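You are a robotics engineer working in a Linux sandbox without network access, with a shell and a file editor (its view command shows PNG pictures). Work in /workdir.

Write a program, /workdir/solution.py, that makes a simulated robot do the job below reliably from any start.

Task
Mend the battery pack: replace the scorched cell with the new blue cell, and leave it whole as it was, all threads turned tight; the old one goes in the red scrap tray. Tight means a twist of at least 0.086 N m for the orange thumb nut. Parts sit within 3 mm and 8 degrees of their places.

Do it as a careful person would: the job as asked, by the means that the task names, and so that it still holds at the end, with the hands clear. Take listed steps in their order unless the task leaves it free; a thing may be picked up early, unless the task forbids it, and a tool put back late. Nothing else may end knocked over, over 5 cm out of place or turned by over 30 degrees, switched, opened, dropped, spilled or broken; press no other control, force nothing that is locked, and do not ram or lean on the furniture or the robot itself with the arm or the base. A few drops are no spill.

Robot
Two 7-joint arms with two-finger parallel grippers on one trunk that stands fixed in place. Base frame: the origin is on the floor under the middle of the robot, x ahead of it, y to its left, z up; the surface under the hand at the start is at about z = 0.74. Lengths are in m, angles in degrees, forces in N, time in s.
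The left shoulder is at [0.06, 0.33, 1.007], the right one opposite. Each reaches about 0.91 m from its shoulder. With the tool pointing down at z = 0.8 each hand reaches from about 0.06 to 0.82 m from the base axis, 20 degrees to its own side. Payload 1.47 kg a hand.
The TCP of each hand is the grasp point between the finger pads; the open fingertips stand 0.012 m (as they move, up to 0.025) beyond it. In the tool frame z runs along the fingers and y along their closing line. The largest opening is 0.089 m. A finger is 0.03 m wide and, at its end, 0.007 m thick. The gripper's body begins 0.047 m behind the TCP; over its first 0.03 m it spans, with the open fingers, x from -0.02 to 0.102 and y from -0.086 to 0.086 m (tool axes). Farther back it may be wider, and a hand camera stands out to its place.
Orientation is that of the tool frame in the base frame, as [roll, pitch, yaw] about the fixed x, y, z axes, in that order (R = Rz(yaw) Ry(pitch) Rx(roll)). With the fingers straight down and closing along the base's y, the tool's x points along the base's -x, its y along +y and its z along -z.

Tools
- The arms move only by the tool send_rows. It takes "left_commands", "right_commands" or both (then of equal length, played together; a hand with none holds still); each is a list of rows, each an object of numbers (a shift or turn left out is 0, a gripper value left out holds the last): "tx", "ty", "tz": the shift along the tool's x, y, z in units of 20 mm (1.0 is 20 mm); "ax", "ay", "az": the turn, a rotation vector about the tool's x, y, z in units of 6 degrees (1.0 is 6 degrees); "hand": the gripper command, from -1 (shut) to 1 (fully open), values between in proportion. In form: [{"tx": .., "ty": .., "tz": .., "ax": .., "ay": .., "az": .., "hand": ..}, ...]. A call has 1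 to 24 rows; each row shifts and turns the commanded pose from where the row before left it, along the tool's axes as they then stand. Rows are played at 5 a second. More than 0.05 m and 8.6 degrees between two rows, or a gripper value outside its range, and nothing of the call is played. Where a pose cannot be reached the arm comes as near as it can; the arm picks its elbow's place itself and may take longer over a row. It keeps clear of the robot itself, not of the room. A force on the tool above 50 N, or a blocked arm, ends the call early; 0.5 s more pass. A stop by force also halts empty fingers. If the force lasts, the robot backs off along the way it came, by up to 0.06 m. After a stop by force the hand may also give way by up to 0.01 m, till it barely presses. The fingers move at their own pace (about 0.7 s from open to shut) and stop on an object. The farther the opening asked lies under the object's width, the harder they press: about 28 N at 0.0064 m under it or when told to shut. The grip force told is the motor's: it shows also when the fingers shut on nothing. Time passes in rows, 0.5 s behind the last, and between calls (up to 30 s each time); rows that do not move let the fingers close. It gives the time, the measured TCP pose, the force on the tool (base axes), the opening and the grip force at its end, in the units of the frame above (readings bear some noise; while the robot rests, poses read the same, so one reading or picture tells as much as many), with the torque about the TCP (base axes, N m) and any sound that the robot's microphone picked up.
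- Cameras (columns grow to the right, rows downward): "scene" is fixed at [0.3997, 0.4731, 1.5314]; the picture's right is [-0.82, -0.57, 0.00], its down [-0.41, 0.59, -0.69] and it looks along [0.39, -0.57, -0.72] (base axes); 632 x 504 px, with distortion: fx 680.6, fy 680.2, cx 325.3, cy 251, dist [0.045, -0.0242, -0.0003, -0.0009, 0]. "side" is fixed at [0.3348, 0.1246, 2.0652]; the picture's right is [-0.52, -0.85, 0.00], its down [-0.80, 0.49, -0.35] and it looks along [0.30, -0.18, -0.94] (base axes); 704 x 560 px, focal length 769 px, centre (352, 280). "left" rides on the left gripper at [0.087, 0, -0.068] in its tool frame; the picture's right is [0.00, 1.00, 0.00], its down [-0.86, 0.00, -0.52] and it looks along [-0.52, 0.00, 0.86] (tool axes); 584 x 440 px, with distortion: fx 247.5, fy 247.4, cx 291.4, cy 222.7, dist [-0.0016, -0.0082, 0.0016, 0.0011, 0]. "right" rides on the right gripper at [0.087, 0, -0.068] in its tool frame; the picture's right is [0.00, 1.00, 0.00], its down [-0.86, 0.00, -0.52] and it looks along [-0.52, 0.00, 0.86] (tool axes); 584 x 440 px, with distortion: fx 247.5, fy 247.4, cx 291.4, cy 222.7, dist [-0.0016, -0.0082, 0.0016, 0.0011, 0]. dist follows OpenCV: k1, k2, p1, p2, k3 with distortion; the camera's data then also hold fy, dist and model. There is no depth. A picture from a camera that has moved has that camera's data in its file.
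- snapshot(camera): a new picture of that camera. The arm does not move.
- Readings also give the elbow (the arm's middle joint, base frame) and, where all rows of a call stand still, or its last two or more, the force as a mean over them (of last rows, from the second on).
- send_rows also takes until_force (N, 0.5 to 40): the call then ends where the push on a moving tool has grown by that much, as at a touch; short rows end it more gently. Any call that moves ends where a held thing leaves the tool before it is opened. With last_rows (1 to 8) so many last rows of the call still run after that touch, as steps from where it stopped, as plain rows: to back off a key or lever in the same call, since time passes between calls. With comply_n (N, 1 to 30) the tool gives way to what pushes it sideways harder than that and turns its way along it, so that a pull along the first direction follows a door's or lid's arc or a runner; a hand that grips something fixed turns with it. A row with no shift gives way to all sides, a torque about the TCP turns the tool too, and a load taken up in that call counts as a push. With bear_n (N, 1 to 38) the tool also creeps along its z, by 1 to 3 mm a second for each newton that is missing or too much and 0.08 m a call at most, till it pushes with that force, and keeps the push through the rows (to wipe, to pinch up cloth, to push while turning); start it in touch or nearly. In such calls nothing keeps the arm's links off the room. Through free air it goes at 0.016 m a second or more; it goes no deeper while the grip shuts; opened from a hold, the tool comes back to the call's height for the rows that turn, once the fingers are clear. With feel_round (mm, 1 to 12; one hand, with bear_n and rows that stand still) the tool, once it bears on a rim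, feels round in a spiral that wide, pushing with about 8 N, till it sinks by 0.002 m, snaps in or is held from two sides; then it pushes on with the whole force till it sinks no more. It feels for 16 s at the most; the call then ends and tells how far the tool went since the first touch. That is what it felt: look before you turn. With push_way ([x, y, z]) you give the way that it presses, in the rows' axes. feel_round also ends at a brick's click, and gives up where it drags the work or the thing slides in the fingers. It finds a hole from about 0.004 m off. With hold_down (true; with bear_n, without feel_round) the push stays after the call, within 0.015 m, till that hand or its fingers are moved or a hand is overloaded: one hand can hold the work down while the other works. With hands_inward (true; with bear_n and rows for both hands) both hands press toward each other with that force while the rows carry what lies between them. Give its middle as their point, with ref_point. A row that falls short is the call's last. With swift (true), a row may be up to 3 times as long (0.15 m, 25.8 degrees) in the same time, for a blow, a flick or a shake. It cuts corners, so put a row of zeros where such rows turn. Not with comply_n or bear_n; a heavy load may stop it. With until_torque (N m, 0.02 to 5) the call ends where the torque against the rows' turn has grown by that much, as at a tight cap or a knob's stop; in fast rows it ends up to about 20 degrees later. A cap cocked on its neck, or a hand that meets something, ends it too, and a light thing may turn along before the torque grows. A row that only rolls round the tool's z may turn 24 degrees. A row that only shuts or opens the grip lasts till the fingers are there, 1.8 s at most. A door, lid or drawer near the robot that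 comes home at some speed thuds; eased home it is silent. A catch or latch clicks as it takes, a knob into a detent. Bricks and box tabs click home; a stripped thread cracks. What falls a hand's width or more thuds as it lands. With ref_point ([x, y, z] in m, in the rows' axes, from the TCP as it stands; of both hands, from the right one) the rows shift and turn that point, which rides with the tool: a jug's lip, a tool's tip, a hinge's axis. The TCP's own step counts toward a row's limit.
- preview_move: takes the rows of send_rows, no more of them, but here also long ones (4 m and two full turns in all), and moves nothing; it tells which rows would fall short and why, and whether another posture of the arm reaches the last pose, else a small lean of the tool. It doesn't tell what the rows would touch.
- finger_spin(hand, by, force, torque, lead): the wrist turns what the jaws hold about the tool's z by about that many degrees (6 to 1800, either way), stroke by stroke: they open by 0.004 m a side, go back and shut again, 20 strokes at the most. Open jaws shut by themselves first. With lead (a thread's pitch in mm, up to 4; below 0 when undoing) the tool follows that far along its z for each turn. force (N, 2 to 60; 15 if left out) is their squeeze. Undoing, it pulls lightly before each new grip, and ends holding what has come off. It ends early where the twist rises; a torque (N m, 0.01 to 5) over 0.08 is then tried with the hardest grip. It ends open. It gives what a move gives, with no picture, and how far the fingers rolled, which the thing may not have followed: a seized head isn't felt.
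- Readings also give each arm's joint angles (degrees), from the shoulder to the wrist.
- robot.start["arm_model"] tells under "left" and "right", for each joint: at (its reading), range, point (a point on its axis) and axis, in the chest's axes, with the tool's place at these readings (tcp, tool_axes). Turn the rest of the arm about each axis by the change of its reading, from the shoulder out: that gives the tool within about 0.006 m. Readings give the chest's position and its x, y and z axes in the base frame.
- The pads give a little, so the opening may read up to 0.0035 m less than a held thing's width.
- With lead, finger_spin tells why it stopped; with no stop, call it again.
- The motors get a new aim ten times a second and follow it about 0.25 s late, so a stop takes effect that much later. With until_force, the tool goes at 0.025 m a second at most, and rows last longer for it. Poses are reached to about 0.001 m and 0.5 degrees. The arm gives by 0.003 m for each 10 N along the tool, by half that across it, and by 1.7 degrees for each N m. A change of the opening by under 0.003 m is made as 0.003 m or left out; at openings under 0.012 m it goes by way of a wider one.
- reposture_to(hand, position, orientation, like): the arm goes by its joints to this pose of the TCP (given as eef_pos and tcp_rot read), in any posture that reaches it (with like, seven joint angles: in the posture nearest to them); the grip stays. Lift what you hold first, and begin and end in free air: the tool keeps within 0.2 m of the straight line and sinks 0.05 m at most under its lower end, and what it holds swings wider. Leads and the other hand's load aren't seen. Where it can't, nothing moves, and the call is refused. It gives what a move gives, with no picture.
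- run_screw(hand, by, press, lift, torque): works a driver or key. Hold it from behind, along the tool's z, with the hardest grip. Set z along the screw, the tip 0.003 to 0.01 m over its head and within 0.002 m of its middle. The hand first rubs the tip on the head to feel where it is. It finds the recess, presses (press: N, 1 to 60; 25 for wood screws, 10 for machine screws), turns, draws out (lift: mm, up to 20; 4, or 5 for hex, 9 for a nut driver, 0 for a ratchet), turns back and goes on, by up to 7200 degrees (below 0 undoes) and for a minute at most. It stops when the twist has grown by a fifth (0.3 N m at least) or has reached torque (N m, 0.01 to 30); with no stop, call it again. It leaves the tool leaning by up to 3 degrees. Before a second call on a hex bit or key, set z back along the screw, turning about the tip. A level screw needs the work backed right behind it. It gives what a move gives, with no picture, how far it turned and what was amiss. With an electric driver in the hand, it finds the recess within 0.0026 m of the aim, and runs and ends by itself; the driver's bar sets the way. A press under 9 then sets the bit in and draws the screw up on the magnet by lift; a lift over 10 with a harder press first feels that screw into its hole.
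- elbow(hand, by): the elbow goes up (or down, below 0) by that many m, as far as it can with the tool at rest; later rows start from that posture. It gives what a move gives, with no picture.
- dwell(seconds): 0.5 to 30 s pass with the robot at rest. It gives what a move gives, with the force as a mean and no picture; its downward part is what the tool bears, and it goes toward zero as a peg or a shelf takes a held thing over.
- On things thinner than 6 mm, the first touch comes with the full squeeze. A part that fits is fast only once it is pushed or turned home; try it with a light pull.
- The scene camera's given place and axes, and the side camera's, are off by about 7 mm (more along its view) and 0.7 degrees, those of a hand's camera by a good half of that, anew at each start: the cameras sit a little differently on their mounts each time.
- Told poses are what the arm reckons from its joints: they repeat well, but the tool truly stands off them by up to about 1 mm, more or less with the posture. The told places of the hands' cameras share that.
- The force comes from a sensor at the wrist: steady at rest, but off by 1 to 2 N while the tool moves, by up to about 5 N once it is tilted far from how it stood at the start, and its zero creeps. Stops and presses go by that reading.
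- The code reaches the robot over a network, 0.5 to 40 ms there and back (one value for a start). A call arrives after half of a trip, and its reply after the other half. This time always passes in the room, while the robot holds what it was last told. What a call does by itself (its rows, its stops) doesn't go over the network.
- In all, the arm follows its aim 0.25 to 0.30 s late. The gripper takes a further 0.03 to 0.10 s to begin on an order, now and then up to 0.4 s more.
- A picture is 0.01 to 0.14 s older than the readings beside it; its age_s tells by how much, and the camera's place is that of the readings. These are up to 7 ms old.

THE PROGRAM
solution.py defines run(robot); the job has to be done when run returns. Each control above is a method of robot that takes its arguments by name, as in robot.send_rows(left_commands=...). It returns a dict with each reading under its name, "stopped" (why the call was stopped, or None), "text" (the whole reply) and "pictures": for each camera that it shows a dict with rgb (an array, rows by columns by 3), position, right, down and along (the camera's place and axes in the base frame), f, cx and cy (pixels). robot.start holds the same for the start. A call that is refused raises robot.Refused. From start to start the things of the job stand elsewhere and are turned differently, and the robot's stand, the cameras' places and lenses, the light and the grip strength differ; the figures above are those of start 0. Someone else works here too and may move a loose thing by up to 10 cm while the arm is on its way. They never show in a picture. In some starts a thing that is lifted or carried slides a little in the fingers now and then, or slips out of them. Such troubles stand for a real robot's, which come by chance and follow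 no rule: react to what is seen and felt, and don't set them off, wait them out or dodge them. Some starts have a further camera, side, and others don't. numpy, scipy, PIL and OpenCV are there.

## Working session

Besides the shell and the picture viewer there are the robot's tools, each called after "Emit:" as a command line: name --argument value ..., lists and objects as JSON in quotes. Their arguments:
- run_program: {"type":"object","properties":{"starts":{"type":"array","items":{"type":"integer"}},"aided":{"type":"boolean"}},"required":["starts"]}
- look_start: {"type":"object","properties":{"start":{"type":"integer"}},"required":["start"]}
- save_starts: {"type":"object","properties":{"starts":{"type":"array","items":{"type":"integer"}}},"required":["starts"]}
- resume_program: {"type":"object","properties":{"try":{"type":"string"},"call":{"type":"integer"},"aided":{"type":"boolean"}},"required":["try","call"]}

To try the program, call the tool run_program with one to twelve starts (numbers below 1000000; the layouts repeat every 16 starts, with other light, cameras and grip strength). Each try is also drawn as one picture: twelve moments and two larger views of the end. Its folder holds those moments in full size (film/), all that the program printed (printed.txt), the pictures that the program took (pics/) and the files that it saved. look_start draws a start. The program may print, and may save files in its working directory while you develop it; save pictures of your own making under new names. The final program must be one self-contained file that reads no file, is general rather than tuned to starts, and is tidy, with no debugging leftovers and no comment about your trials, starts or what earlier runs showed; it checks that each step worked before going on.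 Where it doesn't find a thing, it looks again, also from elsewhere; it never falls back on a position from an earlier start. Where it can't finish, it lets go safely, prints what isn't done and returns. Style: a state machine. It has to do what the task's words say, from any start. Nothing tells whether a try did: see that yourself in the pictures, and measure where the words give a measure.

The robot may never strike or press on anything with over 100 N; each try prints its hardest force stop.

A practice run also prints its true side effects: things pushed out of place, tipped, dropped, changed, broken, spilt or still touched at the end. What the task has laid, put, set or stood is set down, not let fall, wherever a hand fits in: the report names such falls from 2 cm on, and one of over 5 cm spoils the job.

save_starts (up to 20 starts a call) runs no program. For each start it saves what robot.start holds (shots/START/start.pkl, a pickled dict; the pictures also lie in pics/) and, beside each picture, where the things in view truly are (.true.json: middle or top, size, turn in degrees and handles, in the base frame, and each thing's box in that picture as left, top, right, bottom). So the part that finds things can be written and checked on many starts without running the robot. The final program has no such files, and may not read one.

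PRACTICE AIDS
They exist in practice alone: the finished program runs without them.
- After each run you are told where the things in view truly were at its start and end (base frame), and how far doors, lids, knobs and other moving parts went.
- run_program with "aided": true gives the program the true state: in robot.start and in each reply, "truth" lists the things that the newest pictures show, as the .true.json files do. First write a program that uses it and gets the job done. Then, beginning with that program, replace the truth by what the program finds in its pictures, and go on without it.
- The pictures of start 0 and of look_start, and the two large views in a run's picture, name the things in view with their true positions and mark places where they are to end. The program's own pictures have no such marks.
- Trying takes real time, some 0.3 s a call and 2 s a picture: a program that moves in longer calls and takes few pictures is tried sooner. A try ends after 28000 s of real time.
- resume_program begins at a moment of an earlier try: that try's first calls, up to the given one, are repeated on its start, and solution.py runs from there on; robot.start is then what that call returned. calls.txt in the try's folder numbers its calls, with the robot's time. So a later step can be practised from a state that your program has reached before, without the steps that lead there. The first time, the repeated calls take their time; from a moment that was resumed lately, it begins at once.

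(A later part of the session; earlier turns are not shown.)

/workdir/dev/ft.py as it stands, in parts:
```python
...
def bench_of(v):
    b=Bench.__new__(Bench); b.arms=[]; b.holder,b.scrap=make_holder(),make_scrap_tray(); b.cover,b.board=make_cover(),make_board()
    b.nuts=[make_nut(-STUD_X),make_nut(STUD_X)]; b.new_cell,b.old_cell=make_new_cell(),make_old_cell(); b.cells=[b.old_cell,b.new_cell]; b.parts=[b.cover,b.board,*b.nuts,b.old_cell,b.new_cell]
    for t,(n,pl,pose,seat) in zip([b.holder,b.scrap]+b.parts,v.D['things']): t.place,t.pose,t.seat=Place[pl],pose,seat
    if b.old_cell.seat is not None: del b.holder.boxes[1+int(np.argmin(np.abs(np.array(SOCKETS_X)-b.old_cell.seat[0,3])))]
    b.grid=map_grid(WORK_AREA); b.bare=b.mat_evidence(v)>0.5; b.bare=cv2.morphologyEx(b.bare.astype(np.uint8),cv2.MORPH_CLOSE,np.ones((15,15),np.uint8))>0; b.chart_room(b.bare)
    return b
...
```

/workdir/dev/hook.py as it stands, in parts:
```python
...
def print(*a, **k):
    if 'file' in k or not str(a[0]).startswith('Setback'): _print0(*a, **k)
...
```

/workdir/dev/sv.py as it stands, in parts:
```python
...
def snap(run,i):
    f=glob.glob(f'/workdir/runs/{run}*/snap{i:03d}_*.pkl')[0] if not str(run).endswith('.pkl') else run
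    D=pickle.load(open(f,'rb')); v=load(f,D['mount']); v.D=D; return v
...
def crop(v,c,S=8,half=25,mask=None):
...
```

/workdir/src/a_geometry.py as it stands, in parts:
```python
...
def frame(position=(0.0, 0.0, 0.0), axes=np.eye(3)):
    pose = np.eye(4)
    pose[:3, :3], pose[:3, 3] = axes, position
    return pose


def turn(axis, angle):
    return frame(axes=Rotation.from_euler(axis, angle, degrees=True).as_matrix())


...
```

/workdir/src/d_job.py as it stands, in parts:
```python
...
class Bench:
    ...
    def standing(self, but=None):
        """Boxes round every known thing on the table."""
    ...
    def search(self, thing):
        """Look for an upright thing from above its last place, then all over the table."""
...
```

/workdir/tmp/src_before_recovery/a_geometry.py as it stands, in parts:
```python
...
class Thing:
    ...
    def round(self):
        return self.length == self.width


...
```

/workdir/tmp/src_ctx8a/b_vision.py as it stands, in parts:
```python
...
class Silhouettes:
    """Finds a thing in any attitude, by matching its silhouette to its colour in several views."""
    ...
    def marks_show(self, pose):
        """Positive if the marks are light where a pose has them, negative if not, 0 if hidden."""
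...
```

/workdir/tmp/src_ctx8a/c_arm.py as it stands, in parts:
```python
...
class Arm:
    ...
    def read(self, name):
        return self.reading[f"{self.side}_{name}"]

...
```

```bash
cd /workdir && cat src/b_vision.py
```

```text
# ---------------------------------------------------------------------------------- vision

MAT_COLOUR = np.array([120.0, 155.0, 185.0], np.float32)    # pictures are balanced to this
MAP_STEP = 0.002
EDGE_NOISE = 0.6                                            # pixels

# The mix of red, green and blue that falls across an outline; any change counts for the rest.
EDGE_SIGNAL = {"orange": (1.0, 0.0, -1.0), "red": (1.0, -0.8, 0.0), "green": (-0.6, 1.0, -0.45),
               "blue": (-1.4, 0.0, 1.0), "grey": (1.0, 0.0, 0.0)}

# How far a fit may move a pose: shifts along, then turns (radians) about, x, y and z.
ON_TABLE = np.array([0.05, 0.05, 1e-4, 1e-4, 1e-4, 0.3])
ANYHOW = np.array([0.005, 0.005, 0.005, 0.1, 0.1, 0.1])
MOUNT_SLACK = np.array([0.006, 0.006, 0.006, 0.01, 0.01, 0.01])
POSTURE_SLACK = np.array([0.0004, 0.0004, 0.0004, 0.0006, 0.0006, 0.0006])


def morphed(mask, operation, size):
    return cv2.morphologyEx(mask.astype(np.uint8), operation, np.ones((size, size), np.uint8)) > 0


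def hull_mask(shape, pixels):
    corner_pixels = cv2.convexHull(pixels.clip(-2000, 2500).round().astype(np.int32))
    return cv2.fillConvexPoly(np.zeros(shape, np.uint8), corner_pixels, 1) > 0


def colour_masks(image):
    red, green, blue = (image[..., i] + 2.0 for i in range(3))
    bright, cool = np.maximum(np.maximum(red, green), blue), np.log(blue / red)
    warm = (green > 0.46 * red) & (green < 1.06 * red)
    masks = {
        "orange": warm & (((red - blue > 70) & (cool < -0.3)) | ((red > 35) & (cool < -0.9))),
        "red": (red > 45) & (green <= 0.46 * red) & (blue < 0.55 * red),
        "green": (green > 1.3 * red) & (green > 1.15 * blue) & (green > 25),
        "blue": (cool > 0.66) & (green > 1.4 * red) & (blue > 0.95 * green) & (blue > 35),
        "mat": (cool >= 0.26) & (cool <= 0.66) & (blue > green) & (bright > 78),
        "grey": np.abs(cool) < 0.3,
        "white": image.min(axis=2) > 155,
    }
    plain = ~(masks["orange"] | masks["red"] | masks["green"] | masks["blue"] | masks["mat"])
    masks["brown"] = plain & (cool < -0.1) & (bright < 150)
    masks["dark"] = plain & (cool >= -0.3) & (bright < 165)
    masks["warm"] = (cool < -0.12) & ~masks["red"]
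    masks["bluish"] = morphed(masks["blue"], cv2.MORPH_DILATE, 3)
    return masks


def filled(mask):
    """The convex hulls of a mask's patches, which takes in labels, pads and end caps."""
    closed = morphed(mask, cv2.MORPH_CLOSE, 5).astype(np.uint8)
    for contour in cv2.findContours(closed, cv2.RETR_EXTERNAL, cv2.CHAIN_APPROX_SIMPLE)[0]:
        cv2.fillConvexPoly(closed, cv2.convexHull(contour), 1)
    return closed > 0


def sample(image, pixels):
    """Interpolated values at a two-dimensional array of pixels."""
    return cv2.remap(image.astype(np.float32, copy=False), pixels.astype(np.float32), None,
                     cv2.INTER_LINEAR)


class View:
    """A hand camera's picture, undistorted and balanced, with the pose it was taken from."""

    def __init__(self, picture, tool, opening, mount):
        self.tool, self.mount = tool, mount
        self.focal = np.array([picture["f"], picture.get("fy", picture["f"])])
        self.centre = np.array([picture["cx"], picture["cy"]])
        matrix = np.vstack([np.c_[np.diag(self.focal), self.centre], [0.0, 0.0, 1.0]])
        rgb = cv2.undistort(np.ascontiguousarray(picture["rgb"]), matrix,
                            np.array(picture.get("dist", np.zeros(5)), float))
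        image = cv2.GaussianBlur(rgb.astype(np.float32), (0, 0), 0.7)
        self.image = image * (MAT_COLOUR / self.mat_colour(image))
        self.patches = colour_masks(self.image)
        self.masks = {colour: filled(mask) if colour in ("red", "green", "blue") else mask
                      for colour, mask in self.patches.items()}
        self.hand = placed(tool, hand_boxes(opening, front=0.04))

    @staticmethod
    def mat_colour(image):
        pixels = image[::4, ::4].reshape(-1, 3)
        red, green, blue = pixels.T
        bluish = (blue > 1.12 * red) & (green > 1.05 * red) & (blue > 60)
        return np.median(pixels[bluish], axis=0) if bluish.sum() > 200 else MAT_COLOUR

    @property
    def camera(self):
        return self.tool @ self.mount

    def project(self, points, camera=None):
        local = transform(inverse(self.camera if camera is None else camera), points)
        return local[:, :2] / np.maximum(local[:, 2:], 0.005) * self.focal + self.centre

    def sees(self, points, blockers=(), margin=0.0015):
        """Which points lie in the picture with neither the hand nor a blocker before them."""
        pixels = self.project(points)
        seen = np.all((pixels > 8) & (pixels < np.array(self.image.shape[1::-1]) - 9), axis=1)
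        for box in [*self.hand, *blockers]:
            into = inverse(box.pose)
            eye = transform(into, self.camera[:3, 3])
            ray = transform(into, points[seen]) - eye + 1e-12
            a, b = (box.low - margin - eye) / ray, (box.high + margin - eye) / ray
            enter, leave = np.minimum(a, b).max(axis=1), np.maximum(a, b).min(axis=1)
            seen[seen] = (enter > leave) | (enter > 1.0) | (leave < 0.0)
        return seen

    def table_top(self):
        """The part of the picture that the mat spans; the dark room begins beyond it."""
        mat = morphed(self.masks["mat"], cv2.MORPH_OPEN, 13)
        if not mat.any():
            return ~mat
        return morphed(hull_mask(mat.shape, np.argwhere(mat)[:, ::-1]), cv2.MORPH_ERODE, 5)

    def values(self, image, points):
        return sample(image, self.project(points)[None])[0]


def outline(view, camera, points, step=2.0):
    """Points along the silhouette of a convex body, with their outward normals in the picture."""
    pixels = view.project(points, camera).clip(-2000.0, 2500.0)
    first = cv2.convexHull(pixels.astype(np.float32), returnPoints=False)[:, 0]
    second = np.roll(first, -1)
    sides = pixels[second] - pixels[first]
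    lengths = np.linalg.norm(sides, axis=1) + 1e-9
    ends = np.r_[0.0, np.cumsum(lengths)]
    along = np.arange(0.0, ends[-1], step)
    side = np.searchsorted(ends, along, "right") - 1
    share = ((along - ends[side]) / lengths[side])[:, None]
    normals = np.c_[sides[side, 1], -sides[side, 0]] / lengths[side, None]
    return points[first[side]] * (1 - share) + points[second[side]] * share, normals


def edge_offsets(view, pixels, normals, colour, reach):
    """How far along each normal the colour ends, in pixels; NaN where it has no such edge."""
    steps = np.arange(-reach - 4.0, reach + 4.1, 0.5)
    lines = pixels[:, None] + steps[None, :, None] * normals[:, None]
    profile = sample(view.image, lines)
    change = profile[:, 6:-8] - profile[:, 8:-6]
    signal = EDGE_SIGNAL.get(colour)
    slope = np.linalg.norm(change, axis=2) if signal is None else change @ signal
    before, peak, after, steps = slope[:, :-2], slope[:, 1:-1], slope[:, 2:], steps[8:-8]
    edge = (peak > 5.0) & (peak >= before) & (peak >= after)
    if colour is not None:
        coloured = sample(view.masks[colour], lines) > 0.5
        edge &= coloured[:, :-16] | coloured[:, 3:-13]
        if colour not in ("grey", "dark", "green"):     # top faces, whose flanks look alike
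            edge &= ~coloured[:, 13:-3]
    offsets = steps + 0.25 * (before - after) / np.minimum(before - 2 * peak + after, -1e-6)
    best = np.argmax(edge * peak * np.exp(-0.5 * (steps / reach) ** 2), axis=1)
    return np.where(edge, offsets, np.nan)[np.arange(len(pixels)), best]


def measure(view, camera, pieces, pose, blockers, reach):
    """Visible outline points, their offsets from the picture's edges, how a shift of each point
    changes its offset, and the share of the outline that is visible."""
    found, total = [], 0
    for piece in pieces:
        points, normals = outline(view, camera, transform(pose, piece.points))
        coloured = transform(inverse(pose), points)[:, 2] < piece.coloured_up_to
        seen = coloured & view.sees(points, blockers)
        total += coloured.sum()
        if seen.any():
            points, normals = points[seen], normals[seen]
            offsets = edge_offsets(view, view.project(points, camera), normals, piece.colour, reach)
            local, scaled = transform(inverse(camera), points), normals * view.focal
            slope = np.c_[scaled, -(scaled * local[:, :2]).sum(axis=1) / local[:, 2]] / local[:, 2:]
            found.append((points, offsets, slope @ camera[:3, :3].T))
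    if not found:
        return np.zeros((0, 3)), np.zeros(0), np.zeros((0, 3)), 0.0
    points, offsets, slopes = (np.concatenate(column) for column in zip(*found))
    return points, offsets, slopes, len(points) / total


class Fit(namedtuple("Fit", "pose mount support visible")):
    """A fitted pose; `support` is the share of visible outline that lies on an edge in most
    views, and `visible` the share of the outline that the best view shows."""

    def holds(self, support=0.6, visible=0.2):
        return self.support >= support and self.visible >= visible


def fit(views, pieces, pose, slack, blockers=lambda pose, view: (), reach=8.0, pivot=None,
        calibrate=False):
    """Fit a pose, and with `calibrate` the camera's mount too, to the edges in the views."""
    spread = np.r_[slack, MOUNT_SLACK if calibrate else np.full(6, 1e-7),
                   np.tile(POSTURE_SLACK, len(views))]
    prior = np.diag((EDGE_NOISE / spread) ** 2)
    state = np.zeros(len(spread))
    pivot = frame(pose[:3, 3]) if pivot is None else pivot

    def lever(points, slopes, about, along):
        return np.c_[slopes @ along, np.cross(points - about[:3, 3], slopes) @ along]

    for span in [*np.round(np.geomspace(reach, 2.0, 5)), 2.0]:
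        trial = nudged(pose, state[:6], pivot)
        jacobians, gaps, support, visible = [], [], [], []
        for i, view in enumerate(views):
            own = slice(12 + 6 * i, 18 + 6 * i)
            tool = nudged(view.tool, state[own])
            camera = tool @ nudged(view.mount, state[6:12])
            points, offsets, slopes, share = measure(view, camera, pieces, trial,
                                                     blockers(trial, view), span)
            if share > 0.08:
                support.append(np.mean(np.abs(offsets) < 0.9))
            visible.append(share)
            good = np.isfinite(offsets)
            points, slopes = points[good], slopes[good]
            jacobian = np.zeros((len(points), len(state)))
            jacobian[:, :6] = lever(points, slopes, pivot @ frame(state[:3]), pivot[:3, :3])
            jacobian[:, 6:12] = -lever(points, slopes, camera, tool[:3, :3])
            jacobian[:, own] = -lever(points, slopes, tool, np.eye(3))
            jacobians.append(jacobian)
            gaps.append(offsets[good])
        jacobian, gap, step = np.vstack(jacobians), np.concatenate(gaps), np.zeros(len(state))
        for width in np.geomspace(span, max(0.35, span / 6), 6):
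            weighted = jacobian.T / (1 + ((gap - jacobian @ step) / width) ** 2)
            step = np.linalg.solve(weighted @ jacobian + prior, weighted @ gap - prior @ state)
        state += step
    return Fit(nudged(pose, state[:6], pivot), nudged(views[0].mount, state[6:12]),
               sorted(support)[len(support) // 3] if support else 0.0, max(visible))


def map_grid(area):
    xs, ys = (np.arange(low, high, MAP_STEP) for low, high in area)
    return np.stack(np.meshgrid(xs, ys, indexing="ij"), axis=-1)


def evidence(view, scores, grid, height, blockers):
    """A picture of scores laid onto a level plane; 0 where the plane can't be seen."""
    points = np.c_[grid.reshape(-1, 2), np.full(grid[..., 0].size, height)]
    pixels = view.project(points).reshape(grid.shape).clip(-10.0, 2000.0)
    return sample(scores, pixels) * view.sees(points, blockers).reshape(grid.shape[:2])


def footprint_kernel(thing, yaw, rim=0.006):
    """Weights that reward a footprint full of evidence and a rim free of it."""
    half = int((np.hypot(thing.length, thing.width) / 2 + 2 * rim) / MAP_STEP)
    offsets = np.moveaxis(np.mgrid[-half:half + 1, -half:half + 1], 0, -1) * MAP_STEP
    local = offsets @ turn("z", yaw)[:2, :2]
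    if thing.round:
        outside = np.linalg.norm(local, axis=-1) - thing.width / 2
    else:
        outside = (np.abs(local) - (thing.length / 2, thing.width / 2)).max(axis=-1)
    body, around = outside < 0.0, (outside > MAP_STEP) & (outside < MAP_STEP + rim)
    return (body / body.sum() - 0.7 * around / around.sum()).astype(np.float32)


def guesses(view, thing, area, blockers, count=10):
    """The likeliest poses of an upright thing on the table, from its colour seen from above."""
    body = thing.pieces[0]
    mask = view.masks[body.colour]
    scores = np.where(mask, 1.0, -1.0)
    if len(thing.boxes) > 1:        # the holder's plate may lie behind its own load
        scores[~mask & ~view.masks["mat"]] = 0.0
    grid = map_grid(area)
    bottom, top = body.points[:, 2].min(), min(body.points[:, 2].max(), body.coloured_up_to)
    heights = TABLE + bottom + np.array([0.15, 0.85]) * (top - bottom)
    plan = np.minimum(*(evidence(view, scores, grid, height, blockers) for height in heights))
    yaws = [0.0] if thing.round else np.arange(-180.0, 0.0, 5.0)
    match = np.stack([cv2.filter2D(plan, -1, footprint_kernel(thing, yaw)) for yaw in yaws])
    best, poses = match.max(axis=0), []
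    while len(poses) < count and best.max() > 0.4:
        i, j = np.unravel_index(best.argmax(), best.shape)
        poses.append(frame((*grid[i, j], TABLE)) @ turn("z", yaws[match[:, i, j].argmax()]))
        best[np.linalg.norm(grid - grid[i, j], axis=-1) < max(0.02, 0.6 * thing.length)] = 0.0
    return poses


def skin_samples(thing, count=500):
    """Points spread evenly over a thing's coloured skin, from its middle, and the normals there."""
    hull = ConvexHull(thing.points)
    facets, normals = thing.points[hull.simplices], hull.equations[:, :3]
    sides = facets[:, 1:] - facets[:, :1]
    areas = np.linalg.norm(np.cross(sides[:, 0], sides[:, 1]), axis=1)
    if thing.colour == "blue":      # its ends are bare metal
        areas *= np.abs(normals[:, 2]) < 0.9
    chosen = np.searchsorted(np.cumsum(areas), (np.arange(count) + 0.5) / count * areas.sum())
    points = np.einsum("nk,nkd->nd", RANDOM.dirichlet((1, 1, 1), count), facets[chosen])
    return points - thing.middle, normals[chosen]


class Silhouettes:
    """Finds a thing in any attitude, by matching its silhouette to its colour in several views."""

    def __init__(self, views, thing, known):
        self.views, self.thing, self.known = views, thing, known
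        self.charts = [self.chart(view) for view in views]
        self.skin, self.normals = skin_samples(thing)

    def chart(self, view):
        """1 where the colour shows, -1 where not, 0 where a known thing may hide or mimic it."""
        colour = self.thing.colour
        mask = view.patches[{"orange": "warm", "blue": "bluish"}.get(colour, colour)]

        def zone(box, margin):
            return hull_mask(mask.shape, view.project(corners([box], margin)))

        rays = (np.argwhere(np.ones(mask.shape))[:, ::-1] - view.centre) / view.focal
        open_view = view.sees(transform(view.camera, 0.2 * np.c_[rays, np.ones(len(rays))]))
        open_view = open_view.reshape(mask.shape) & view.table_top()
        covered, mimicked = np.zeros((2, *mask.shape), bool)
        for box in sorted(self.known, key=lambda box: corners([box])[:, 2].max()):
            covered |= zone(box, 0.002)
            if box.colour == colour or (box.colour, colour) == ("brown", "orange"):
                mimicked |= zone(box, 0.0025)
            else:
                mimicked &= ~zone(box, -0.002)
        shows = morphed(mask & open_view & ~mimicked, cv2.MORPH_OPEN, 3)
        shows = morphed(shows, cv2.MORPH_CLOSE, 7) if colour == "dark" else filled(shows)
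        chart = np.where(shows, 1.0, np.where(covered | ~open_view, 0.0, -1.0))
        return cv2.GaussianBlur(chart.astype(np.float32), (0, 0), 0.8)

    def overlap(self, middles, axes):
        """For many poses at once, the charts' sum over the silhouettes, and their size."""
        score, size = 0.0, 0.0
        for view, chart in zip(self.views, self.charts):
            into = inverse(view.camera)
            turned = (into[:3, :3] @ axes).transpose(0, 2, 1)
            local = self.skin @ turned + transform(into, middles)[:, None]
            facing = -(self.normals @ turned * local).sum(axis=2).clip(None, 0.0)
            weights = facing / np.linalg.norm(local, axis=2) ** 3
            pixels = local[..., :2] / np.maximum(local[..., 2:], 0.005) * view.focal + view.centre
            score = score + (sample(chart, pixels.clip(-10.0, 2000.0)) * weights).sum(axis=1)
            size = size + weights.sum(axis=1)
        return score, size

    def agreement(self, pose, scale=1.0):
        """From -1, where the views rule a pose out, to 1."""
        score, size = self.overlap(transform(pose, [self.thing.middle]), scale * pose[None, :3, :3])
        return float(score[0] / size[0])

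    def seeds(self, near, radius, count):
        """Points where the views agree on a patch of the colour, nearer ones preferred."""
        thing = self.thing
        ticks = [np.arange(max(low, middle - radius), min(high, middle + radius), 0.004)
                 for middle, (low, high) in zip(near, SEARCH_AREA)]
        ticks.append(TABLE + np.arange(0.005, 0.16, 0.008))
        points, shape = lattice(*ticks), [len(tick) for tick in ticks]

        def distances(point):
            return np.linalg.norm(points[:, :2] - point[:2], axis=1)

        votes = sum(sample(chart, view.project(points).reshape(shape[0], -1, 2).clip(-10.0, 2000.0))
                    for view, chart in zip(self.views, self.charts)).reshape(shape)
        inner, outer = (uniform_filter(votes, (size, size, 1)).ravel()
                        for size in np.round(np.array([0.5, 3.0]) * thing.width / 0.004))
        merit = np.where(inner < 0.8, -np.inf, inner - 0.5 * outer - 3.0 * distances(near))
        reach = max(thing.length, thing.height) / 2 + 0.008
        high = np.flatnonzero(np.isfinite(merit) & (points[:, 2] > TABLE + reach))
        afloat = np.min([box_distance(box, points[high]) for box in self.known], axis=0) > reach
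        merit[high[afloat]] = -np.inf
        for _ in range(count):
            if np.isfinite(merit.max()):
                seed = points[merit.argmax()]
                merit[distances(seed) < 0.5 * thing.length + 0.02] = -np.inf
                yield seed

    def best_pose(self, seed, crowd=2000, brood=16):
        """Evolve a crowd of random poses round a point towards the one that overlaps best."""
        extent = max(self.thing.length, self.thing.height)
        square = Rotation.create_group("O")[RANDOM.integers(24, size=crowd)]
        yaws = Rotation.from_rotvec(RANDOM.uniform(-np.pi, np.pi, (crowd, 1)) * UP)
        axes = (yaws * square).as_matrix()
        middles = seed + RANDOM.normal(0.0, 0.25 * extent, (crowd, 3))
        middles[:, 2] = np.maximum(middles[:, 2], TABLE + 0.005)
        best = np.argsort(-self.overlap(middles, axes)[0])[:30]
        for spread in np.geomspace(0.3, 0.02, 30):
            parents = np.repeat(best, brood)
            scales = spread * np.tile(np.linspace(0.0, 1.0, brood), len(best))[:, None] * np.ones(3)
            middles = middles[parents] + RANDOM.normal(0.0, 0.4 * extent * scales)
            axes = Rotation.from_rotvec(RANDOM.normal(0.0, scales)).as_matrix() @ axes[parents]
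            scores = self.overlap(middles, axes)[0].reshape(-1, brood)
            best = scores.argmax(axis=1) + brood * np.arange(len(scores))
            best = best[np.argsort(-scores.max(axis=1))[:max(4, len(best) - 1)]]
        return frame(middles[best[0]], axes[best[0]]) @ frame(-self.thing.middle)

    def brightness(self, pose, points, normals):
        """The red values of the points on the thing's skin that face the cameras."""
        values, points, normals = [np.zeros(0)], transform(pose, points), normals @ pose[:3, :3].T
        for view in self.views:
            rays = view.camera[:3, 3] - points
            seen = (rays * normals).sum(axis=1) > 0.3 * np.linalg.norm(rays, axis=1)
            seen &= view.sees(points, self.known, margin=-0.002)
            if seen.any():
                values.append(view.values(view.image[..., 0], points[seen]))
        return np.concatenate(values)

    def marks_show(self, pose):
        """Positive if the marks are light where a pose has them, negative if not, 0 if hidden."""
        thing = self.thing
        faces = ConvexHull(thing.body).equations

        def lit(points):
            nearest = (points @ faces[:, :3].T + faces[:, 3]).argmax(axis=1)
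            return self.brightness(pose, points, faces[nearest, :3])

        marks, body = lit(thing.marks), lit(self.skin + thing.middle)
        return float(np.mean(marks) / np.median(body) - 1.3) if len(marks) and len(body) else 0.0
```

```bash
cd /workdir && for s in 134 135; do echo == $s; grep -E 'FOUND|DROP|SETBACK|RGRIP' runs/047_start$s/log.txt | cut -c1-220 | head -14; grep -E 'fit cell holder' runs/047_start$s/log.txt | tail -1; done; cat dev/ps.py | head -40
```

```text
== 134
>>>> DROP cover f 0.32 pitch 0
!!!! SETBACK the cover slipped out of the fingers
   FOUND cover ('ASKEW', 'mid [489.  50. 766.] err [0.   0.4  0.49] tilt 90 true tilt 90', 'x[-0.8  -0.59 -0.09] z[-0.59  0.8  -0.  ]')
   RGRIP cover left cost 1.28 span 0.080 top [1. 0. 0.] pitch -30 heading -144 in thing [26.53 11.89 40.  ]
   FOUND cover ('ASKEW', 'mid [416. -17. 818.] err [-0.35 -0.09 -0.04] tilt 90 true tilt 90', 'x[0. 0. 1.] z[-1. -0.  0.]')
   RGRIP cover right cost 0.27 span 0.039 top [-0.  0.  1.] pitch 60 heading 0 in thing [33.26  0.   71.61]
>>>> DROP contact board f 0.03 pitch 20
!!!! SETBACK the contact board slipped out of the fingers
   FOUND contact board ('TABLE', 'mid [527.   2. 745.] err [0.05 0.13 0.02] tilt 0 true tilt 180', 'x[-0.62 -0.79 -0.  ] z[-0. -0.  1.]')
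>>>> DROP new cell f 0.38 pitch 0
!!!! SETBACK the new cell slipped out of the fingers
   FOUND new cell ('ASKEW', 'mid [596. 134. 753.] err [-0.61  0.75  0.19] tilt 90 true tilt 90', 'x[-0.09 -0.14  0.99] z[-0.85  0.52 -0.  ]')
   RGRIP new cell right cost 0.54 span 0.018 top [0. 0. 1.] pitch -30 heading 149 in thing [21.48  3.58 31.29]
!!!! SETBACK the new cell slipped out of the fingers
   fit cell holder 1 sup 1.00 vis 0.66 [570.2 -31.7 740. ] yaw -129.0 TRUE-ERR [-0.78  0.34  0.5 ] yaw 0.0 tilt 0
== 135
>>>> DROP cover f 0.30 pitch 20
!!!! SETBACK the cover slipped out of the fingers
   FOUND cover ('ASKEW', 'mid [429. -32. 759.] err [ 0.06 -0.5   0.48] tilt 90 true tilt 90', 'x[-0.13 -0.99 -0.  ] z[-0.99  0.13  0.  ]')
   RGRIP cover left cost 1.38 span 0.080 top [-1. -0. -0.] pitch -30 heading 82 in thing [-66.44  17.07  40.  ]
   FOUND cover ('ASKEW', 'mid [369. -49. 818.] err [-0.25 -0.5  -0.09] tilt 90 true tilt 90', 'x[ 0. -0. -1.] z[ 1.   -0.01  0.  ]')
   RGRIP cover left cost 0.28 span 0.039 top [-0.  0.  1.] pitch -30 heading -0 in thing [-54.73   0.    61.21]
>>>> DROP contact board f 0.43 pitch 20
!!!! SETBACK the contact board slipped out of the fingers
   FOUND contact board ('TABLE', 'mid [462. -50. 745.] err [0.17 0.57 0.03] tilt 0 true tilt 0', 'x[-0.01 -1.    0.  ] z[-0.  0.  1.]')
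>>>> DROP new cell f 0.01 pitch 0
!!!! SETBACK the new cell slipped out of the fingers
   FOUND new cell ('ASKEW', 'mid [596. 156. 753.] err [-0.83  0.32  0.19] tilt 90 true tilt 90', 'x[ 0.03 -0.09  1.  ] z[ 0.96  0.28 -0.  ]')
   RGRIP new cell left cost 1.01 span 0.064 top [ 1.   -0.09  0.  ] pitch 0 heading 106 in thing [12.21 -3.67 32.  ]
!!!! SETBACK the new cell can't be got between the fingers
   fit cell holder 1 sup 1.00 vis 0.65 [516.4 -59.2 740. ] yaw -90.3 TRUE-ERR [ 1.41 -0.2   0.5 ] yaw -0.3 tilt 0
# plan-level simulation of righting: python dev/ps.py <run> <snap> <thing> <n>
import sys; args=sys.argv[1:]; sys.argv=['x']
exec(open('/workdir/dev/ft.py').read().split("if __name__=='__main__':\n    n=")[0])
def full_bench(run,i):
    S=pickle.load(open('/workdir/shots/%s/start.pkl'%(int(run.split('start')[-1])%16),'rb'))
    v=snap(run,i); b=bench_of(v); robot=types.SimpleNamespace(start=S)
    b.arms=[Arm(robot,'left'),Arm(robot,'right')]
    W=[snap(run,k) for k in range(19)]; b0=bench_of(W[18]); b0.new_cell.pose=b0.scrap.pose=None
    b.bare=np.zeros_like(b.bare)
    for w in W[:18]: b.bare|=b0.mat_evidence(w)>0.5
    b.bare=cv2.morphologyEx(b.bare.astype(np.uint8),cv2.MORPH_CLOSE,np.ones((3,3)))>0; b.chart_room(b.bare)
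    return b
def pitch_of(t): return np.degrees(np.arctan2(t[2,0],-t[2,2]))
def simulate(b,thing,pose):
    H=Handler(b); out=[]
    for k in range(6):
        thing.pose,thing.place=pose,Place.ASKEW
        try:
            r=H.choose_righting_grip(thing)
            if r is None: return False,out+['no grip']
            arm,g,_=r
            arm.held,arm.grasp,arm.top,arm.span=thing,inverse(g.tool)@pose,g.top,g.span; thing.place=Place.HAND
            out.append('%s[s%.0f p%.0f c%.2f'%(arm.side[0],g.span*1e3,pitch_of(g.tool),g.cost))
            try: pose=H.parking_spot(arm,[arm])
            finally: arm.held=None
            out[-1]+='>p%.0f (%.2f %.2f)]'%(pitch_of(pose@inverse(arm.grasp)),*pose[:2,3])
        except Setback as e: return False,out+[str(e)[-32:]]
        if g.top[2]>0.5: return True,out
    return False,out
import os
LO,HI=eval(os.environ.get('GAP','0.003,1'))
if __name__=='__main__':
    run,i,name,n=args[0],int(args[1]),args[2],int(args[3]); b=full_bench(run,i)
    thing={'nut':b.nuts[0],'cover':b.cover,'board':b.board,'cell':b.new_cell}[name]; rng=np.random.default_rng(int(args[4]) if len(args)>4 else 0); good=0
    lies={'nut':[turn('x',90),turn('x',90),turn('x',180)],'cell':[turn('x',90)]*5+[turn('x',180)],'cover':[turn('x',90),turn('x',90),turn('y',90),turn('x',180)],'board':[turn('x',180),turn('x',180),turn('x',90)]}[name]
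    for k in range(n):
        thing.place=Place.LOST; obs=b.obstacles(thing)
        while True:
            pose=frame((*(b.holder.pose[:2,3]+rng.normal(0,1,2)*(0.1,0.15)+(-0.06,0)),0))@turn('z',rng.uniform(-180,180))@lies[rng.integers(len(lies))]@frame(-thing.middle)
            pose=raised(pose,TABLE-transform(pose,thing.points)[:,2].min()); box=placed(pose,thing.boxes)[0]
```

```bash
cd /workdir && for s in 134 135; do echo == $s; grep -E 'FOUND|DROP|SETBACK|RGRIP' runs/047_start$s/log.txt | cut -c1-150 | tail -n +14 | uniq | head -16; done; grep -h 'FOUND contact board' runs/0[34]*/log.txt | sed -E 's/.*tilt ([0-9]+) true tilt ([0-9]+).*/\1 \2/' | sort | uniq -c | sort -rn | head -20; grep -n -B14 'FOUND contact board' runs/047_start134/log.txt | grep -E 'SNAP|FOUND' | head -12
```

```text
== 134
!!!! SETBACK the new cell slipped out of the fingers
   FOUND new cell ('ASKEW', 'mid [ 406. -275.  749.] err [-0.63 -0.44  0.19] tilt 90 true tilt 90', 'x[-0.07  0.08  0.99] z[-0.73 -0.68 -0.  ]')
   RGRIP new cell right cost 1.02 span 0.018 top [ 0.99 -0.11  0.  ] pitch 0 heading -137 in thing [18.39 -2.   36.5 ]
   FOUND new cell ('ASKEW', 'mid [ 424. -256.  749.] err [-0.44  0.47  0.19] tilt 90 true tilt 90', 'x[-0.07 -0.    1.  ] z[-0.02  1.   -0.  ]')
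   RGRIP new cell right cost 0.52 span 0.018 top [0. 0. 1.] pitch -30 heading 91 in thing [20.92  1.48 44.68]
!!!! SETBACK the new cell has moved
   FOUND new cell ('ASKEW', 'mid [ 436. -312.  749.] err [-0.64  0.59  0.16] tilt 90 true tilt 90', 'x[-0.04 -0.01  1.  ] z[-0.25  0.97  0.  ]')
   RGRIP new cell right cost 0.53 span 0.018 top [0. 0. 1.] pitch -30 heading 104 in thing [21.03  0.76 28.56]
!!!! SETBACK the contact board can't be gripped in the usual way where it stands
!!!! SETBACK the contact board lies where no hand can get at it
   FOUND contact board ('ASKEW', 'mid [527.   2. 745.] err [0.08 0.   0.04] tilt 180 true tilt 180', 'x[-0.62 -0.79  0.  ] z[-0. -0. -1.]')
!!!! SETBACK the contact board lies where no hand can get at it
   FOUND contact board ('ASKEW', 'mid [527.   1. 745.] err [-0.13 -0.73 -0.  ] tilt 180 true tilt 180', 'x[-0.61 -0.79 -0.  ] z[ 0. -0. -1.]')
!!!! SETBACK the contact board lies where no hand can get at it
   FOUND contact board ('TABLE', 'mid [527.   2. 745.] err [0.07 0.03 0.02] tilt 0 true tilt 180', 'x[-0.62 -0.79 -0.  ] z[-0. -0.  1.]')
!!!! SETBACK the contact board can't be gripped in the usual way where it stands
== 135
!!!! SETBACK the new cell can't be got between the fingers
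   FOUND new cell ('ASKEW', 'mid [596. 156. 753.] err [-0.78  0.38  0.16] tilt 90 true tilt 90', 'x[ 0.28 -0.95  0.13] z[ 0.96  0.28 -0.  ]')
   RGRIP new cell left cost 1.01 span 0.064 top [ 0.13 -0.99  0.  ] pitch 0 heading -74 in thing [  4.05 -12.09  32.  ]
!!!! SETBACK the new cell can't be got between the fingers
   FOUND new cell ('ASKEW', 'mid [596. 156. 753.] err [-0.67  0.23  0.19] tilt 90 true tilt 90', 'x[-0.01  0.04  1.  ] z[ 0.96  0.28 -0.  ]')
   RGRIP new cell left cost 1.03 span 0.018 top [1.   0.04 0.  ] pitch 0 heading 16 in thing [18.49  0.74 28.5 ]
   FOUND new cell ('ASKEW', 'mid [370. -49. 749.] err [-0.43 -0.94  0.16] tilt 90 true tilt 90', 'x[0.02 0.   1.  ] z[ 0.01 -1.   -0.  ]')
   RGRIP new cell right cost 0.53 span 0.018 top [0. 0. 1.] pitch -30 heading -90 in thing [21.43  0.5  51.88]
!!!! SETBACK the new cell slipped out of the fingers
   FOUND new cell ('ASKEW', 'mid [370. -47. 749.] err [ 0.04 -0.74  0.16] tilt 90 true tilt 90', 'x[ 1.    0.01 -0.  ] z[ 0.01 -1.   -0.  ]')
   RGRIP new cell right cost 0.53 span 0.018 top [0. 0. 1.] pitch -30 heading -89 in thing [-0.03 21.43 51.88]
!!!! SETBACK the new cell has moved
   FOUND new cell ('ASKEW', 'mid [315.  12. 749.] err [-1.24 -0.09  0.17] tilt 90 true tilt 90', 'x[ 0.12 -0.03  0.99] z[-0.27 -0.96 -0.  ]')
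   RGRIP new cell left cost 0.52 span 0.018 top [0. 0. 1.] pitch -30 heading -106 in thing [20.86  2.72 28.56]
!!!! SETBACK the contact board can't be gripped in the usual way where it stands
!!!! SETBACK the contact board lies where no hand can get at it
     49 0 0
     12 180 180
      8 0 180
      2 90 90
      1 2 0
      1 14 13
      1 1 0
524-#342 SNAP 61 find_part/find/look_round/look_from/look
526-#344 SNAP 62 find_part/find/look_round/look_from/look
528-#346 SNAP 63 find_part/find/look_round/look_from/look
530-#348 SNAP 64 find_part/find/look_round/look_from/look
533:   FOUND contact board ('TABLE', 'mid [527.   2. 745.] err [0.05 0.13 0.02] tilt 0 true tilt 180', 'x[-0.62 -0.79 -0.  ] z[-0. -0.  1.]')
931-#630 SNAP 135 find_part/find/look_round/look_from/look
933-#632 SNAP 136 find_part/find/look_round/look_from/look
935-#634 SNAP 137 find_part/find/look_round/look_from/look
937-#636 SNAP 138 find_part/find/look_round/look_from/look
940:   FOUND contact board ('ASKEW', 'mid [527.   2. 745.] err [0.08 0.   0.04] tilt 180 true tilt 180', 'x[-0.62 -0.79  0.  ] z[-0. -0. -1.]')
962-#649 SNAP 143 find_part/find/look_round/look_from/look
964-#651 SNAP 144 find_part/find/look_round/look_from/look
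```

```bash
cd /workdir && cat dev/sv.py; cat dev/ft.py | head -60
```

```text
# helpers for snaps saved by the hook
exec(open('/workdir/dev/tv.py').read().split("if __name__")[0]); exec(open('/workdir/dev/ov.py').read())
MAKE={'thumb nut':lambda:make_nut(0),'cover':make_cover,'contact board':make_board,'new cell':make_new_cell,'scorched cell':make_old_cell,'scrap tray':make_scrap_tray,'cell holder':make_holder}
def snap(run,i):
    f=glob.glob(f'/workdir/runs/{run}*/snap{i:03d}_*.pkl')[0] if not str(run).endswith('.pkl') else run
    D=pickle.load(open(f,'rb')); v=load(f,D['mount']); v.D=D; return v
def tp(v,name,near=None):
    key={'new cell':'blue cell'}.get(name,name)
    c=[t for t in v.truth if key in t['name'] and 'foot_top_z' in t]
    if not c: return None
    near=v.tool[:3,3] if near is None else near
    t=min(c,key=lambda t:np.linalg.norm(np.array(t['centre'])-near))
    return frame((*t['centre'][:2],t['foot_top_z'][0]))@turn('z',t['yaw'])
def crop(v,c,S=8,half=25,mask=None):
    c0=v.project(np.array([c]))[0]; n=int(2*half*S)
    M=np.array([[S,0,n/2-S*c0[0]],[0,S,n/2-S*c0[1]]])
    im=cv2.warpAffine(v.image[:,:,::-1].clip(0,255).astype(np.uint8),M,(n,n),flags=cv2.INTER_CUBIC)
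    if mask:
        m=cv2.warpAffine(v.masks[mask].astype(np.uint8)*255,M,(n,n),flags=cv2.INTER_LINEAR)>127
        cv2.drawContours(im,cv2.findContours(m.astype(np.uint8),cv2.RETR_LIST,cv2.CHAIN_APPROX_NONE)[0],-1,(255,0,255),1)
    return im
# offline finder test: python dev/ft.py <run prefix> [max groups] ; replays every group of four look_round views
import sys,re,types
exec(open('/workdir/dev/sv.py').read()); exec(open('/workdir/src/c_arm.py').read()); exec(open('/workdir/src/d_job.py').read())
def bench_of(v):
    b=Bench.__new__(Bench); b.arms=[]; b.holder,b.scrap=make_holder(),make_scrap_tray(); b.cover,b.board=make_cover(),make_board()
    b.nuts=[make_nut(-STUD_X),make_nut(STUD_X)]; b.new_cell,b.old_cell=make_new_cell(),make_old_cell(); b.cells=[b.old_cell,b.new_cell]; b.parts=[b.cover,b.board,*b.nuts,b.old_cell,b.new_cell]
    for t,(n,pl,pose,seat) in zip([b.holder,b.scrap]+b.parts,v.D['things']): t.place,t.pose,t.seat=Place[pl],pose,seat
    if b.old_cell.seat is not None: del b.holder.boxes[1+int(np.argmin(np.abs(np.array(SOCKETS_X)-b.old_cell.seat[0,3])))]
    b.grid=map_grid(WORK_AREA); b.bare=b.mat_evidence(v)>0.5; b.bare=cv2.morphologyEx(b.bare.astype(np.uint8),cv2.MORPH_CLOSE,np.ones((15,15),np.uint8))>0; b.chart_room(b.bare)
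    return b
def tr(V,part,pose):
    key={'new cell':'blue cell'}.get(part.name,part.name); mid=transform(pose,(0,0,part.height/2))
    c=[t for v in V for t in v.truth if key in t['name'] and 'foot_top_z' in t]
    if not c: return 'no truth'
    t=min(c,key=lambda t:np.linalg.norm(np.array(t['centre'])-mid))
    return 'err %s tilt %.0f/%s'%(np.round((mid-t['centre'])*1e3,1),tilt_of(pose),t['tilt'])
def groups(prefix):
    for d in sorted(glob.glob(f'/workdir/runs/{prefix}*')):
        L=[(int(m.group(1)),m.group(2)) for m in re.finditer(r'SNAP (\d+) (\S+)',open(d+'/log.txt').read())]; i=0
        while i+3<len(L):
            if 'look_round' in L[i][1] and all(L[i+k][1]==L[i][1] for k in range(4)): yield d.split('/')[-1],L[i][0],'rough' in L[i][1]; i+=4
            else: i+=1
def replay(run,i,rough):
    V=[snap(run,i+k) for k in range(4)]; b=bench_of(V[0]); part=[p for p in b.parts if p.place is Place.LOST][0]; F=Finder(b); t0=time.time()
    if rough:
        if part.seat is not None and b.seated_at(V,part) is not None: print('   SEAT shows')
        C=F.candidates(V,part,0.25); m=Silhouettes(V,part,b.standing(part))
        print(run[4:],i,part.name,'rough',' | '.join('%s a%.2f g%.2f'%(tr(V,part,p),m.agreement(p),m.agreement(p,1.5)) for p in C),'%.0fs'%(time.time()-t0)); return V,b,part,(C or [None])[0]
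    key={'new cell':'blue cell'}.get(part.name,part.name); aim=np.mean([transform(v.tool,(-0.05,0,0)) for v in V],axis=0)
    c=[t for v in V for t in v.truth if key in t['name'] and 'foot_top_z' in t and np.linalg.norm(t['centre'][:2]-aim[:2])<0.05]
    start=frame(np.array(min(c,key=lambda t:np.linalg.norm(t['centre'][:2]-aim[:2]))['centre'])+0.003-part.middle) if c else frame((*aim[:2],0.75))
    if part.seat is not None and apart(start@frame(part.middle),b.holder.pose@part.seat)<0.004 and b.seated_at(V,part) is not None: start=b.holder.pose@part.seat
    ALL.clear(); P=F.measure(V,part,start); m=Silhouettes(V,part,b.standing(part))
    print(run[4:],i,part.name,'CLOSE' if c else 'close(nothing there)',None if P is None else '%s %s a%.2f'%(F.place_of(part,P).name,tr(V,part,P),m.agreement(P)),' '.join('%d'%(100*r.support) for r in ALL),'%.0fs'%(time.time()-t0)); return V,b,part,P
ALL=[]; _f=fit
def fit(*a,**k): ALL.append(_f(*a,**k)); return ALL[-1]
if __name__=='__main__':
    n=int(sys.argv[2]) if len(sys.argv)>2 else 999; seen=Counter()
    for run,i,rough in groups(sys.argv[1]):
        seen[run]+=1
        if seen[run]<=n and (len(sys.argv)<4 or (sys.argv[3]=='r')==rough): replay(run,i,rough)
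```

```bash
cd /workdir && grep -c 'FOUND contact board.*tilt 0 true tilt 180' runs/0[34]*/log.txt | grep -v ':0'; cat > tmp/bm.py <<'E'
import sys; sys.argv=['x']
exec(open('/workdir/dev/ft.py').read().split("if __name__=='__main__':\n    n=")[0])
V=[snap('047_start134',i) for i in range(61,65)]
W=[snap('047_start135',i) for i in range(61,65)]
ims=[crop(v,(0.527,0.002,0.75),S=2.5,half=110) for v in V]
cv2.imwrite('/workdir/tmp/bm.png',np.hstack([np.vstack(ims[:2]),np.vstack(ims[2:])]))
E
python tmp/bm.py
```

```text
runs/047_start134/log.txt:8
```

View /workdir/tmp/bm.png

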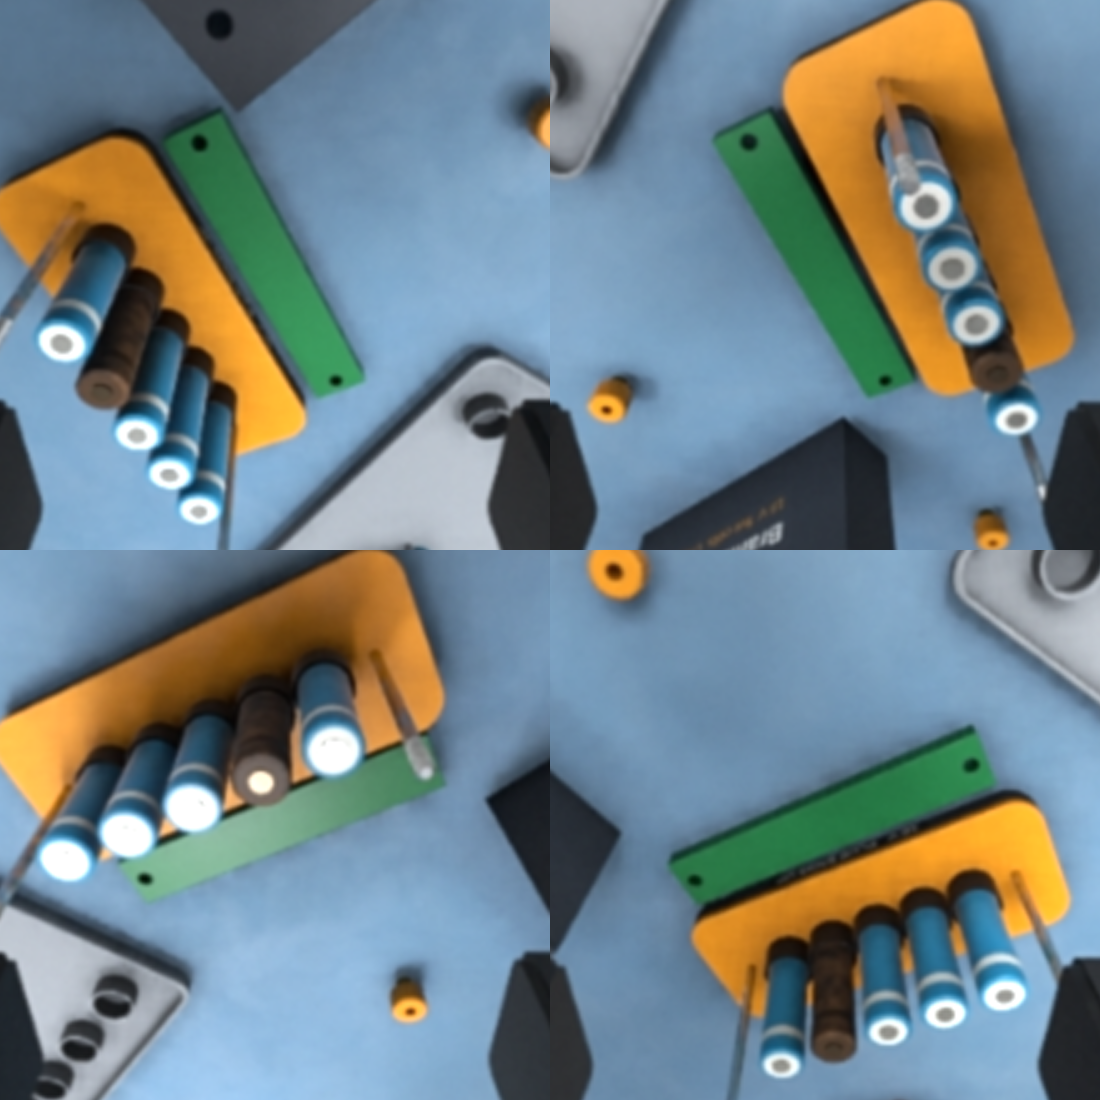

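```bash
cd /workdir && cat > tmp/marks.py <<'E'
import sys; sys.argv=['x']
exec(open('/workdir/dev/ft.py').read().split("if __name__=='__main__':\n    n=")[0])
import os
def perview(m,pose):
    out=[]; V=m.views
    for v in V:
        m.views=[v]; s=m.marks_show(pose); out.append(s)
    m.views=V
    return np.array(out)
for r in sorted(glob.glob('/workdir/runs/0[34]*')):
    if not os.path.exists(r+'/log.txt'): continue
    last=None; seen=set()
    for l in open(r+'/log.txt'):
        m=re.search(r'SNAP (\d+)',l)
        if m: last=int(m[1])
        m=re.search(r"FOUND (contact board|cover|new cell|scorched cell) \('(\w+)', 'mid \[(.*?)\] err .* tilt (\d+) true tilt (\d+)', 'x\[(.*?)\] z\[(.*?)\]",l)
        if not m or not glob.glob(r+'/snap%03d_*'%last): continue
        mid,x,z=(np.array(m[k].split(),float) for k in (3,6,7))
        key=(m[1],tuple(np.round(mid/10)))
        if key in seen: continue
        seen.add(key)
        run=r.split('/')[-1]; V=[snap(run,last-3+k) for k in range(4)]; b=bench_of(V[0]); part=[p for p in b.parts if p.name==m[1]][0]
        z/=np.linalg.norm(z); x-=z*(x@z); x/=np.linalg.norm(x)
        pose=frame(mid/1e3,np.c_[x,np.cross(z,x),z])@frame((0,0,-part.height/2))
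        S=Silhouettes(V,part,b.standing(part)); fl=pose@frame(part.middle)@turn('x',180)@frame(-part.middle)
        print(run[:3],run[9:],m[1][:7],m[2][:3],m[4],m[5],'as %.2f'%S.marks_show(pose),np.round(perview(S,pose),1),'flip %.2f'%S.marks_show(fl),np.round(perview(S,fl),1),flush=True)
E
timeout 560 python tmp/marks.py > tmp/marks.txt 2>&1; wc -l tmp/marks.txt; grep contact tmp/marks.txt | tr -s ' ' | tail -40
```

```text
107 tmp/marks.txt
030 29 contact PAC 1 0 as 1.85 [1.7 1.4 1.4 1.9] flip 0.00 [0. 0. 0. 0.]
030 29 contact TAB 0 0 as 1.82 [2.1 0.8 1.5 1.5] flip 0.00 [0. 0. 0. 0.]
030 30 contact PAC 0 0 as 1.67 [2.1 1.7 1.6 1.2] flip 0.00 [0. 0. 0. 0.]
031 28 contact PAC 0 0 as 2.00 [2. 2.2 1.7 2.4] flip 0.00 [0. 0. 0. 0.]
031 29 contact TAB 0 0 as 1.79 [1.6 1.5 0.6 2. ] flip 0.00 [0. 0. 0. 0.]
031 30 contact PAC 0 0 as 1.47 [1.9 1.8 1.6 1.2] flip 0.00 [0. 0. 0. 0.]
035 44 contact TAB 0 0 as 1.67 [1.4 1.8 1.4 1.5] flip 0.00 [0. 0. 0. 0.]
035 45 contact TAB 0 0 as 1.40 [1.3 1.5 0.6 1.8] flip 0.00 [0. 0. 0. 0.]
035 46 contact TAB 0 0 as 1.62 [0.9 1.7 1.4 1.4] flip 0.00 [0. 0. 0. 0.]
035 47 contact TAB 0 0 as 1.62 [1.9 1.5 2.1 1.4] flip 0.00 [0. 0. 0. 0.]
035 48 contact TAB 0 0 as 1.73 [1.5 2. 1.8 1.5] flip 0.00 [0. 0. 0. 0.]
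035 51 contact TAB 0 0 as 1.62 [1.5 1.6 1.5 1.8] flip 0.00 [0. 0. 0. 0.]
036 62 contact TAB 0 0 as 1.78 [1.2 2.4 1.5 1.6] flip 0.00 [0. 0. 0. 0.]
041 65 contact TAB 0 0 as 2.10 [0.9 2.3 2. 1.7] flip 0.00 [0. 0. 0. 0.]
043 102 contact TAB 0 0 as 1.74 [2.1 1.1 1.7 1.4] flip 0.00 [0. 0. 0. 0.]
047 128 contact ASK 180 180 as 0.00 [0. 0. 0. 0.] flip -0.12 [-0.3 -0.1 -0.3 -0.3]
047 128 contact ASK 180 180 as 0.00 [0. 0. 0. 0.] flip -0.05 [-0.3 -0. -0.3 -0.3]
047 128 contact ASK 90 90 as 0.56 [0. 0. 0.8 0. ] flip -0.30 [-0.3 0. 0. 0. ]
047 129 contact ASK 180 180 as 0.00 [0. 0. 0. 0.] flip -0.19 [-0.2 -0.3 -0.3 -0.3]
047 129 contact ASK 90 90 as 0.87 [0. 0. 0.5 1.3] flip -0.50 [-0.3 -0.4 0. 0. ]
047 129 contact TAB 0 0 as 2.14 [1.7 2.3 1.9 1.8] flip 0.00 [0. 0. 0. 0.]
047 130 contact TAB 0 0 as 1.81 [1.6 1.3 2. 1.8] flip 0.00 [0. 0. 0. 0.]
047 130 contact TAB 0 0 as 1.71 [1.4 1.7 1.7 1.4] flip 0.00 [0. 0. 0. 0.]
047 131 contact TAB 0 0 as 2.18 [2.2 2.1 1.9 1.8] flip 0.00 [0. 0. 0. 0.]
047 132 contact ASK 14 13 as 1.75 [2.1 1.4 1.8 1.4] flip 0.00 [0. 0. 0. 0.]
047 133 contact TAB 0 0 as 1.84 [1.5 1.7 1.5 1.9] flip 0.00 [0. 0. 0. 0.]
047 134 contact TAB 0 180 as 0.04 [-0.3 -0.3 -0.3 -0.3] flip 0.00 [0. 0. 0. 0.]
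047 135 contact TAB 0 0 as 1.91 [2.1 1.7 1.7 1.9] flip 0.00 [0. 0. 0. 0.]
047 135 contact ASK 2 0 as 1.61 [2. 1.6 1.6 1.9] flip 0.00 [0. 0. 0. 0.]
```

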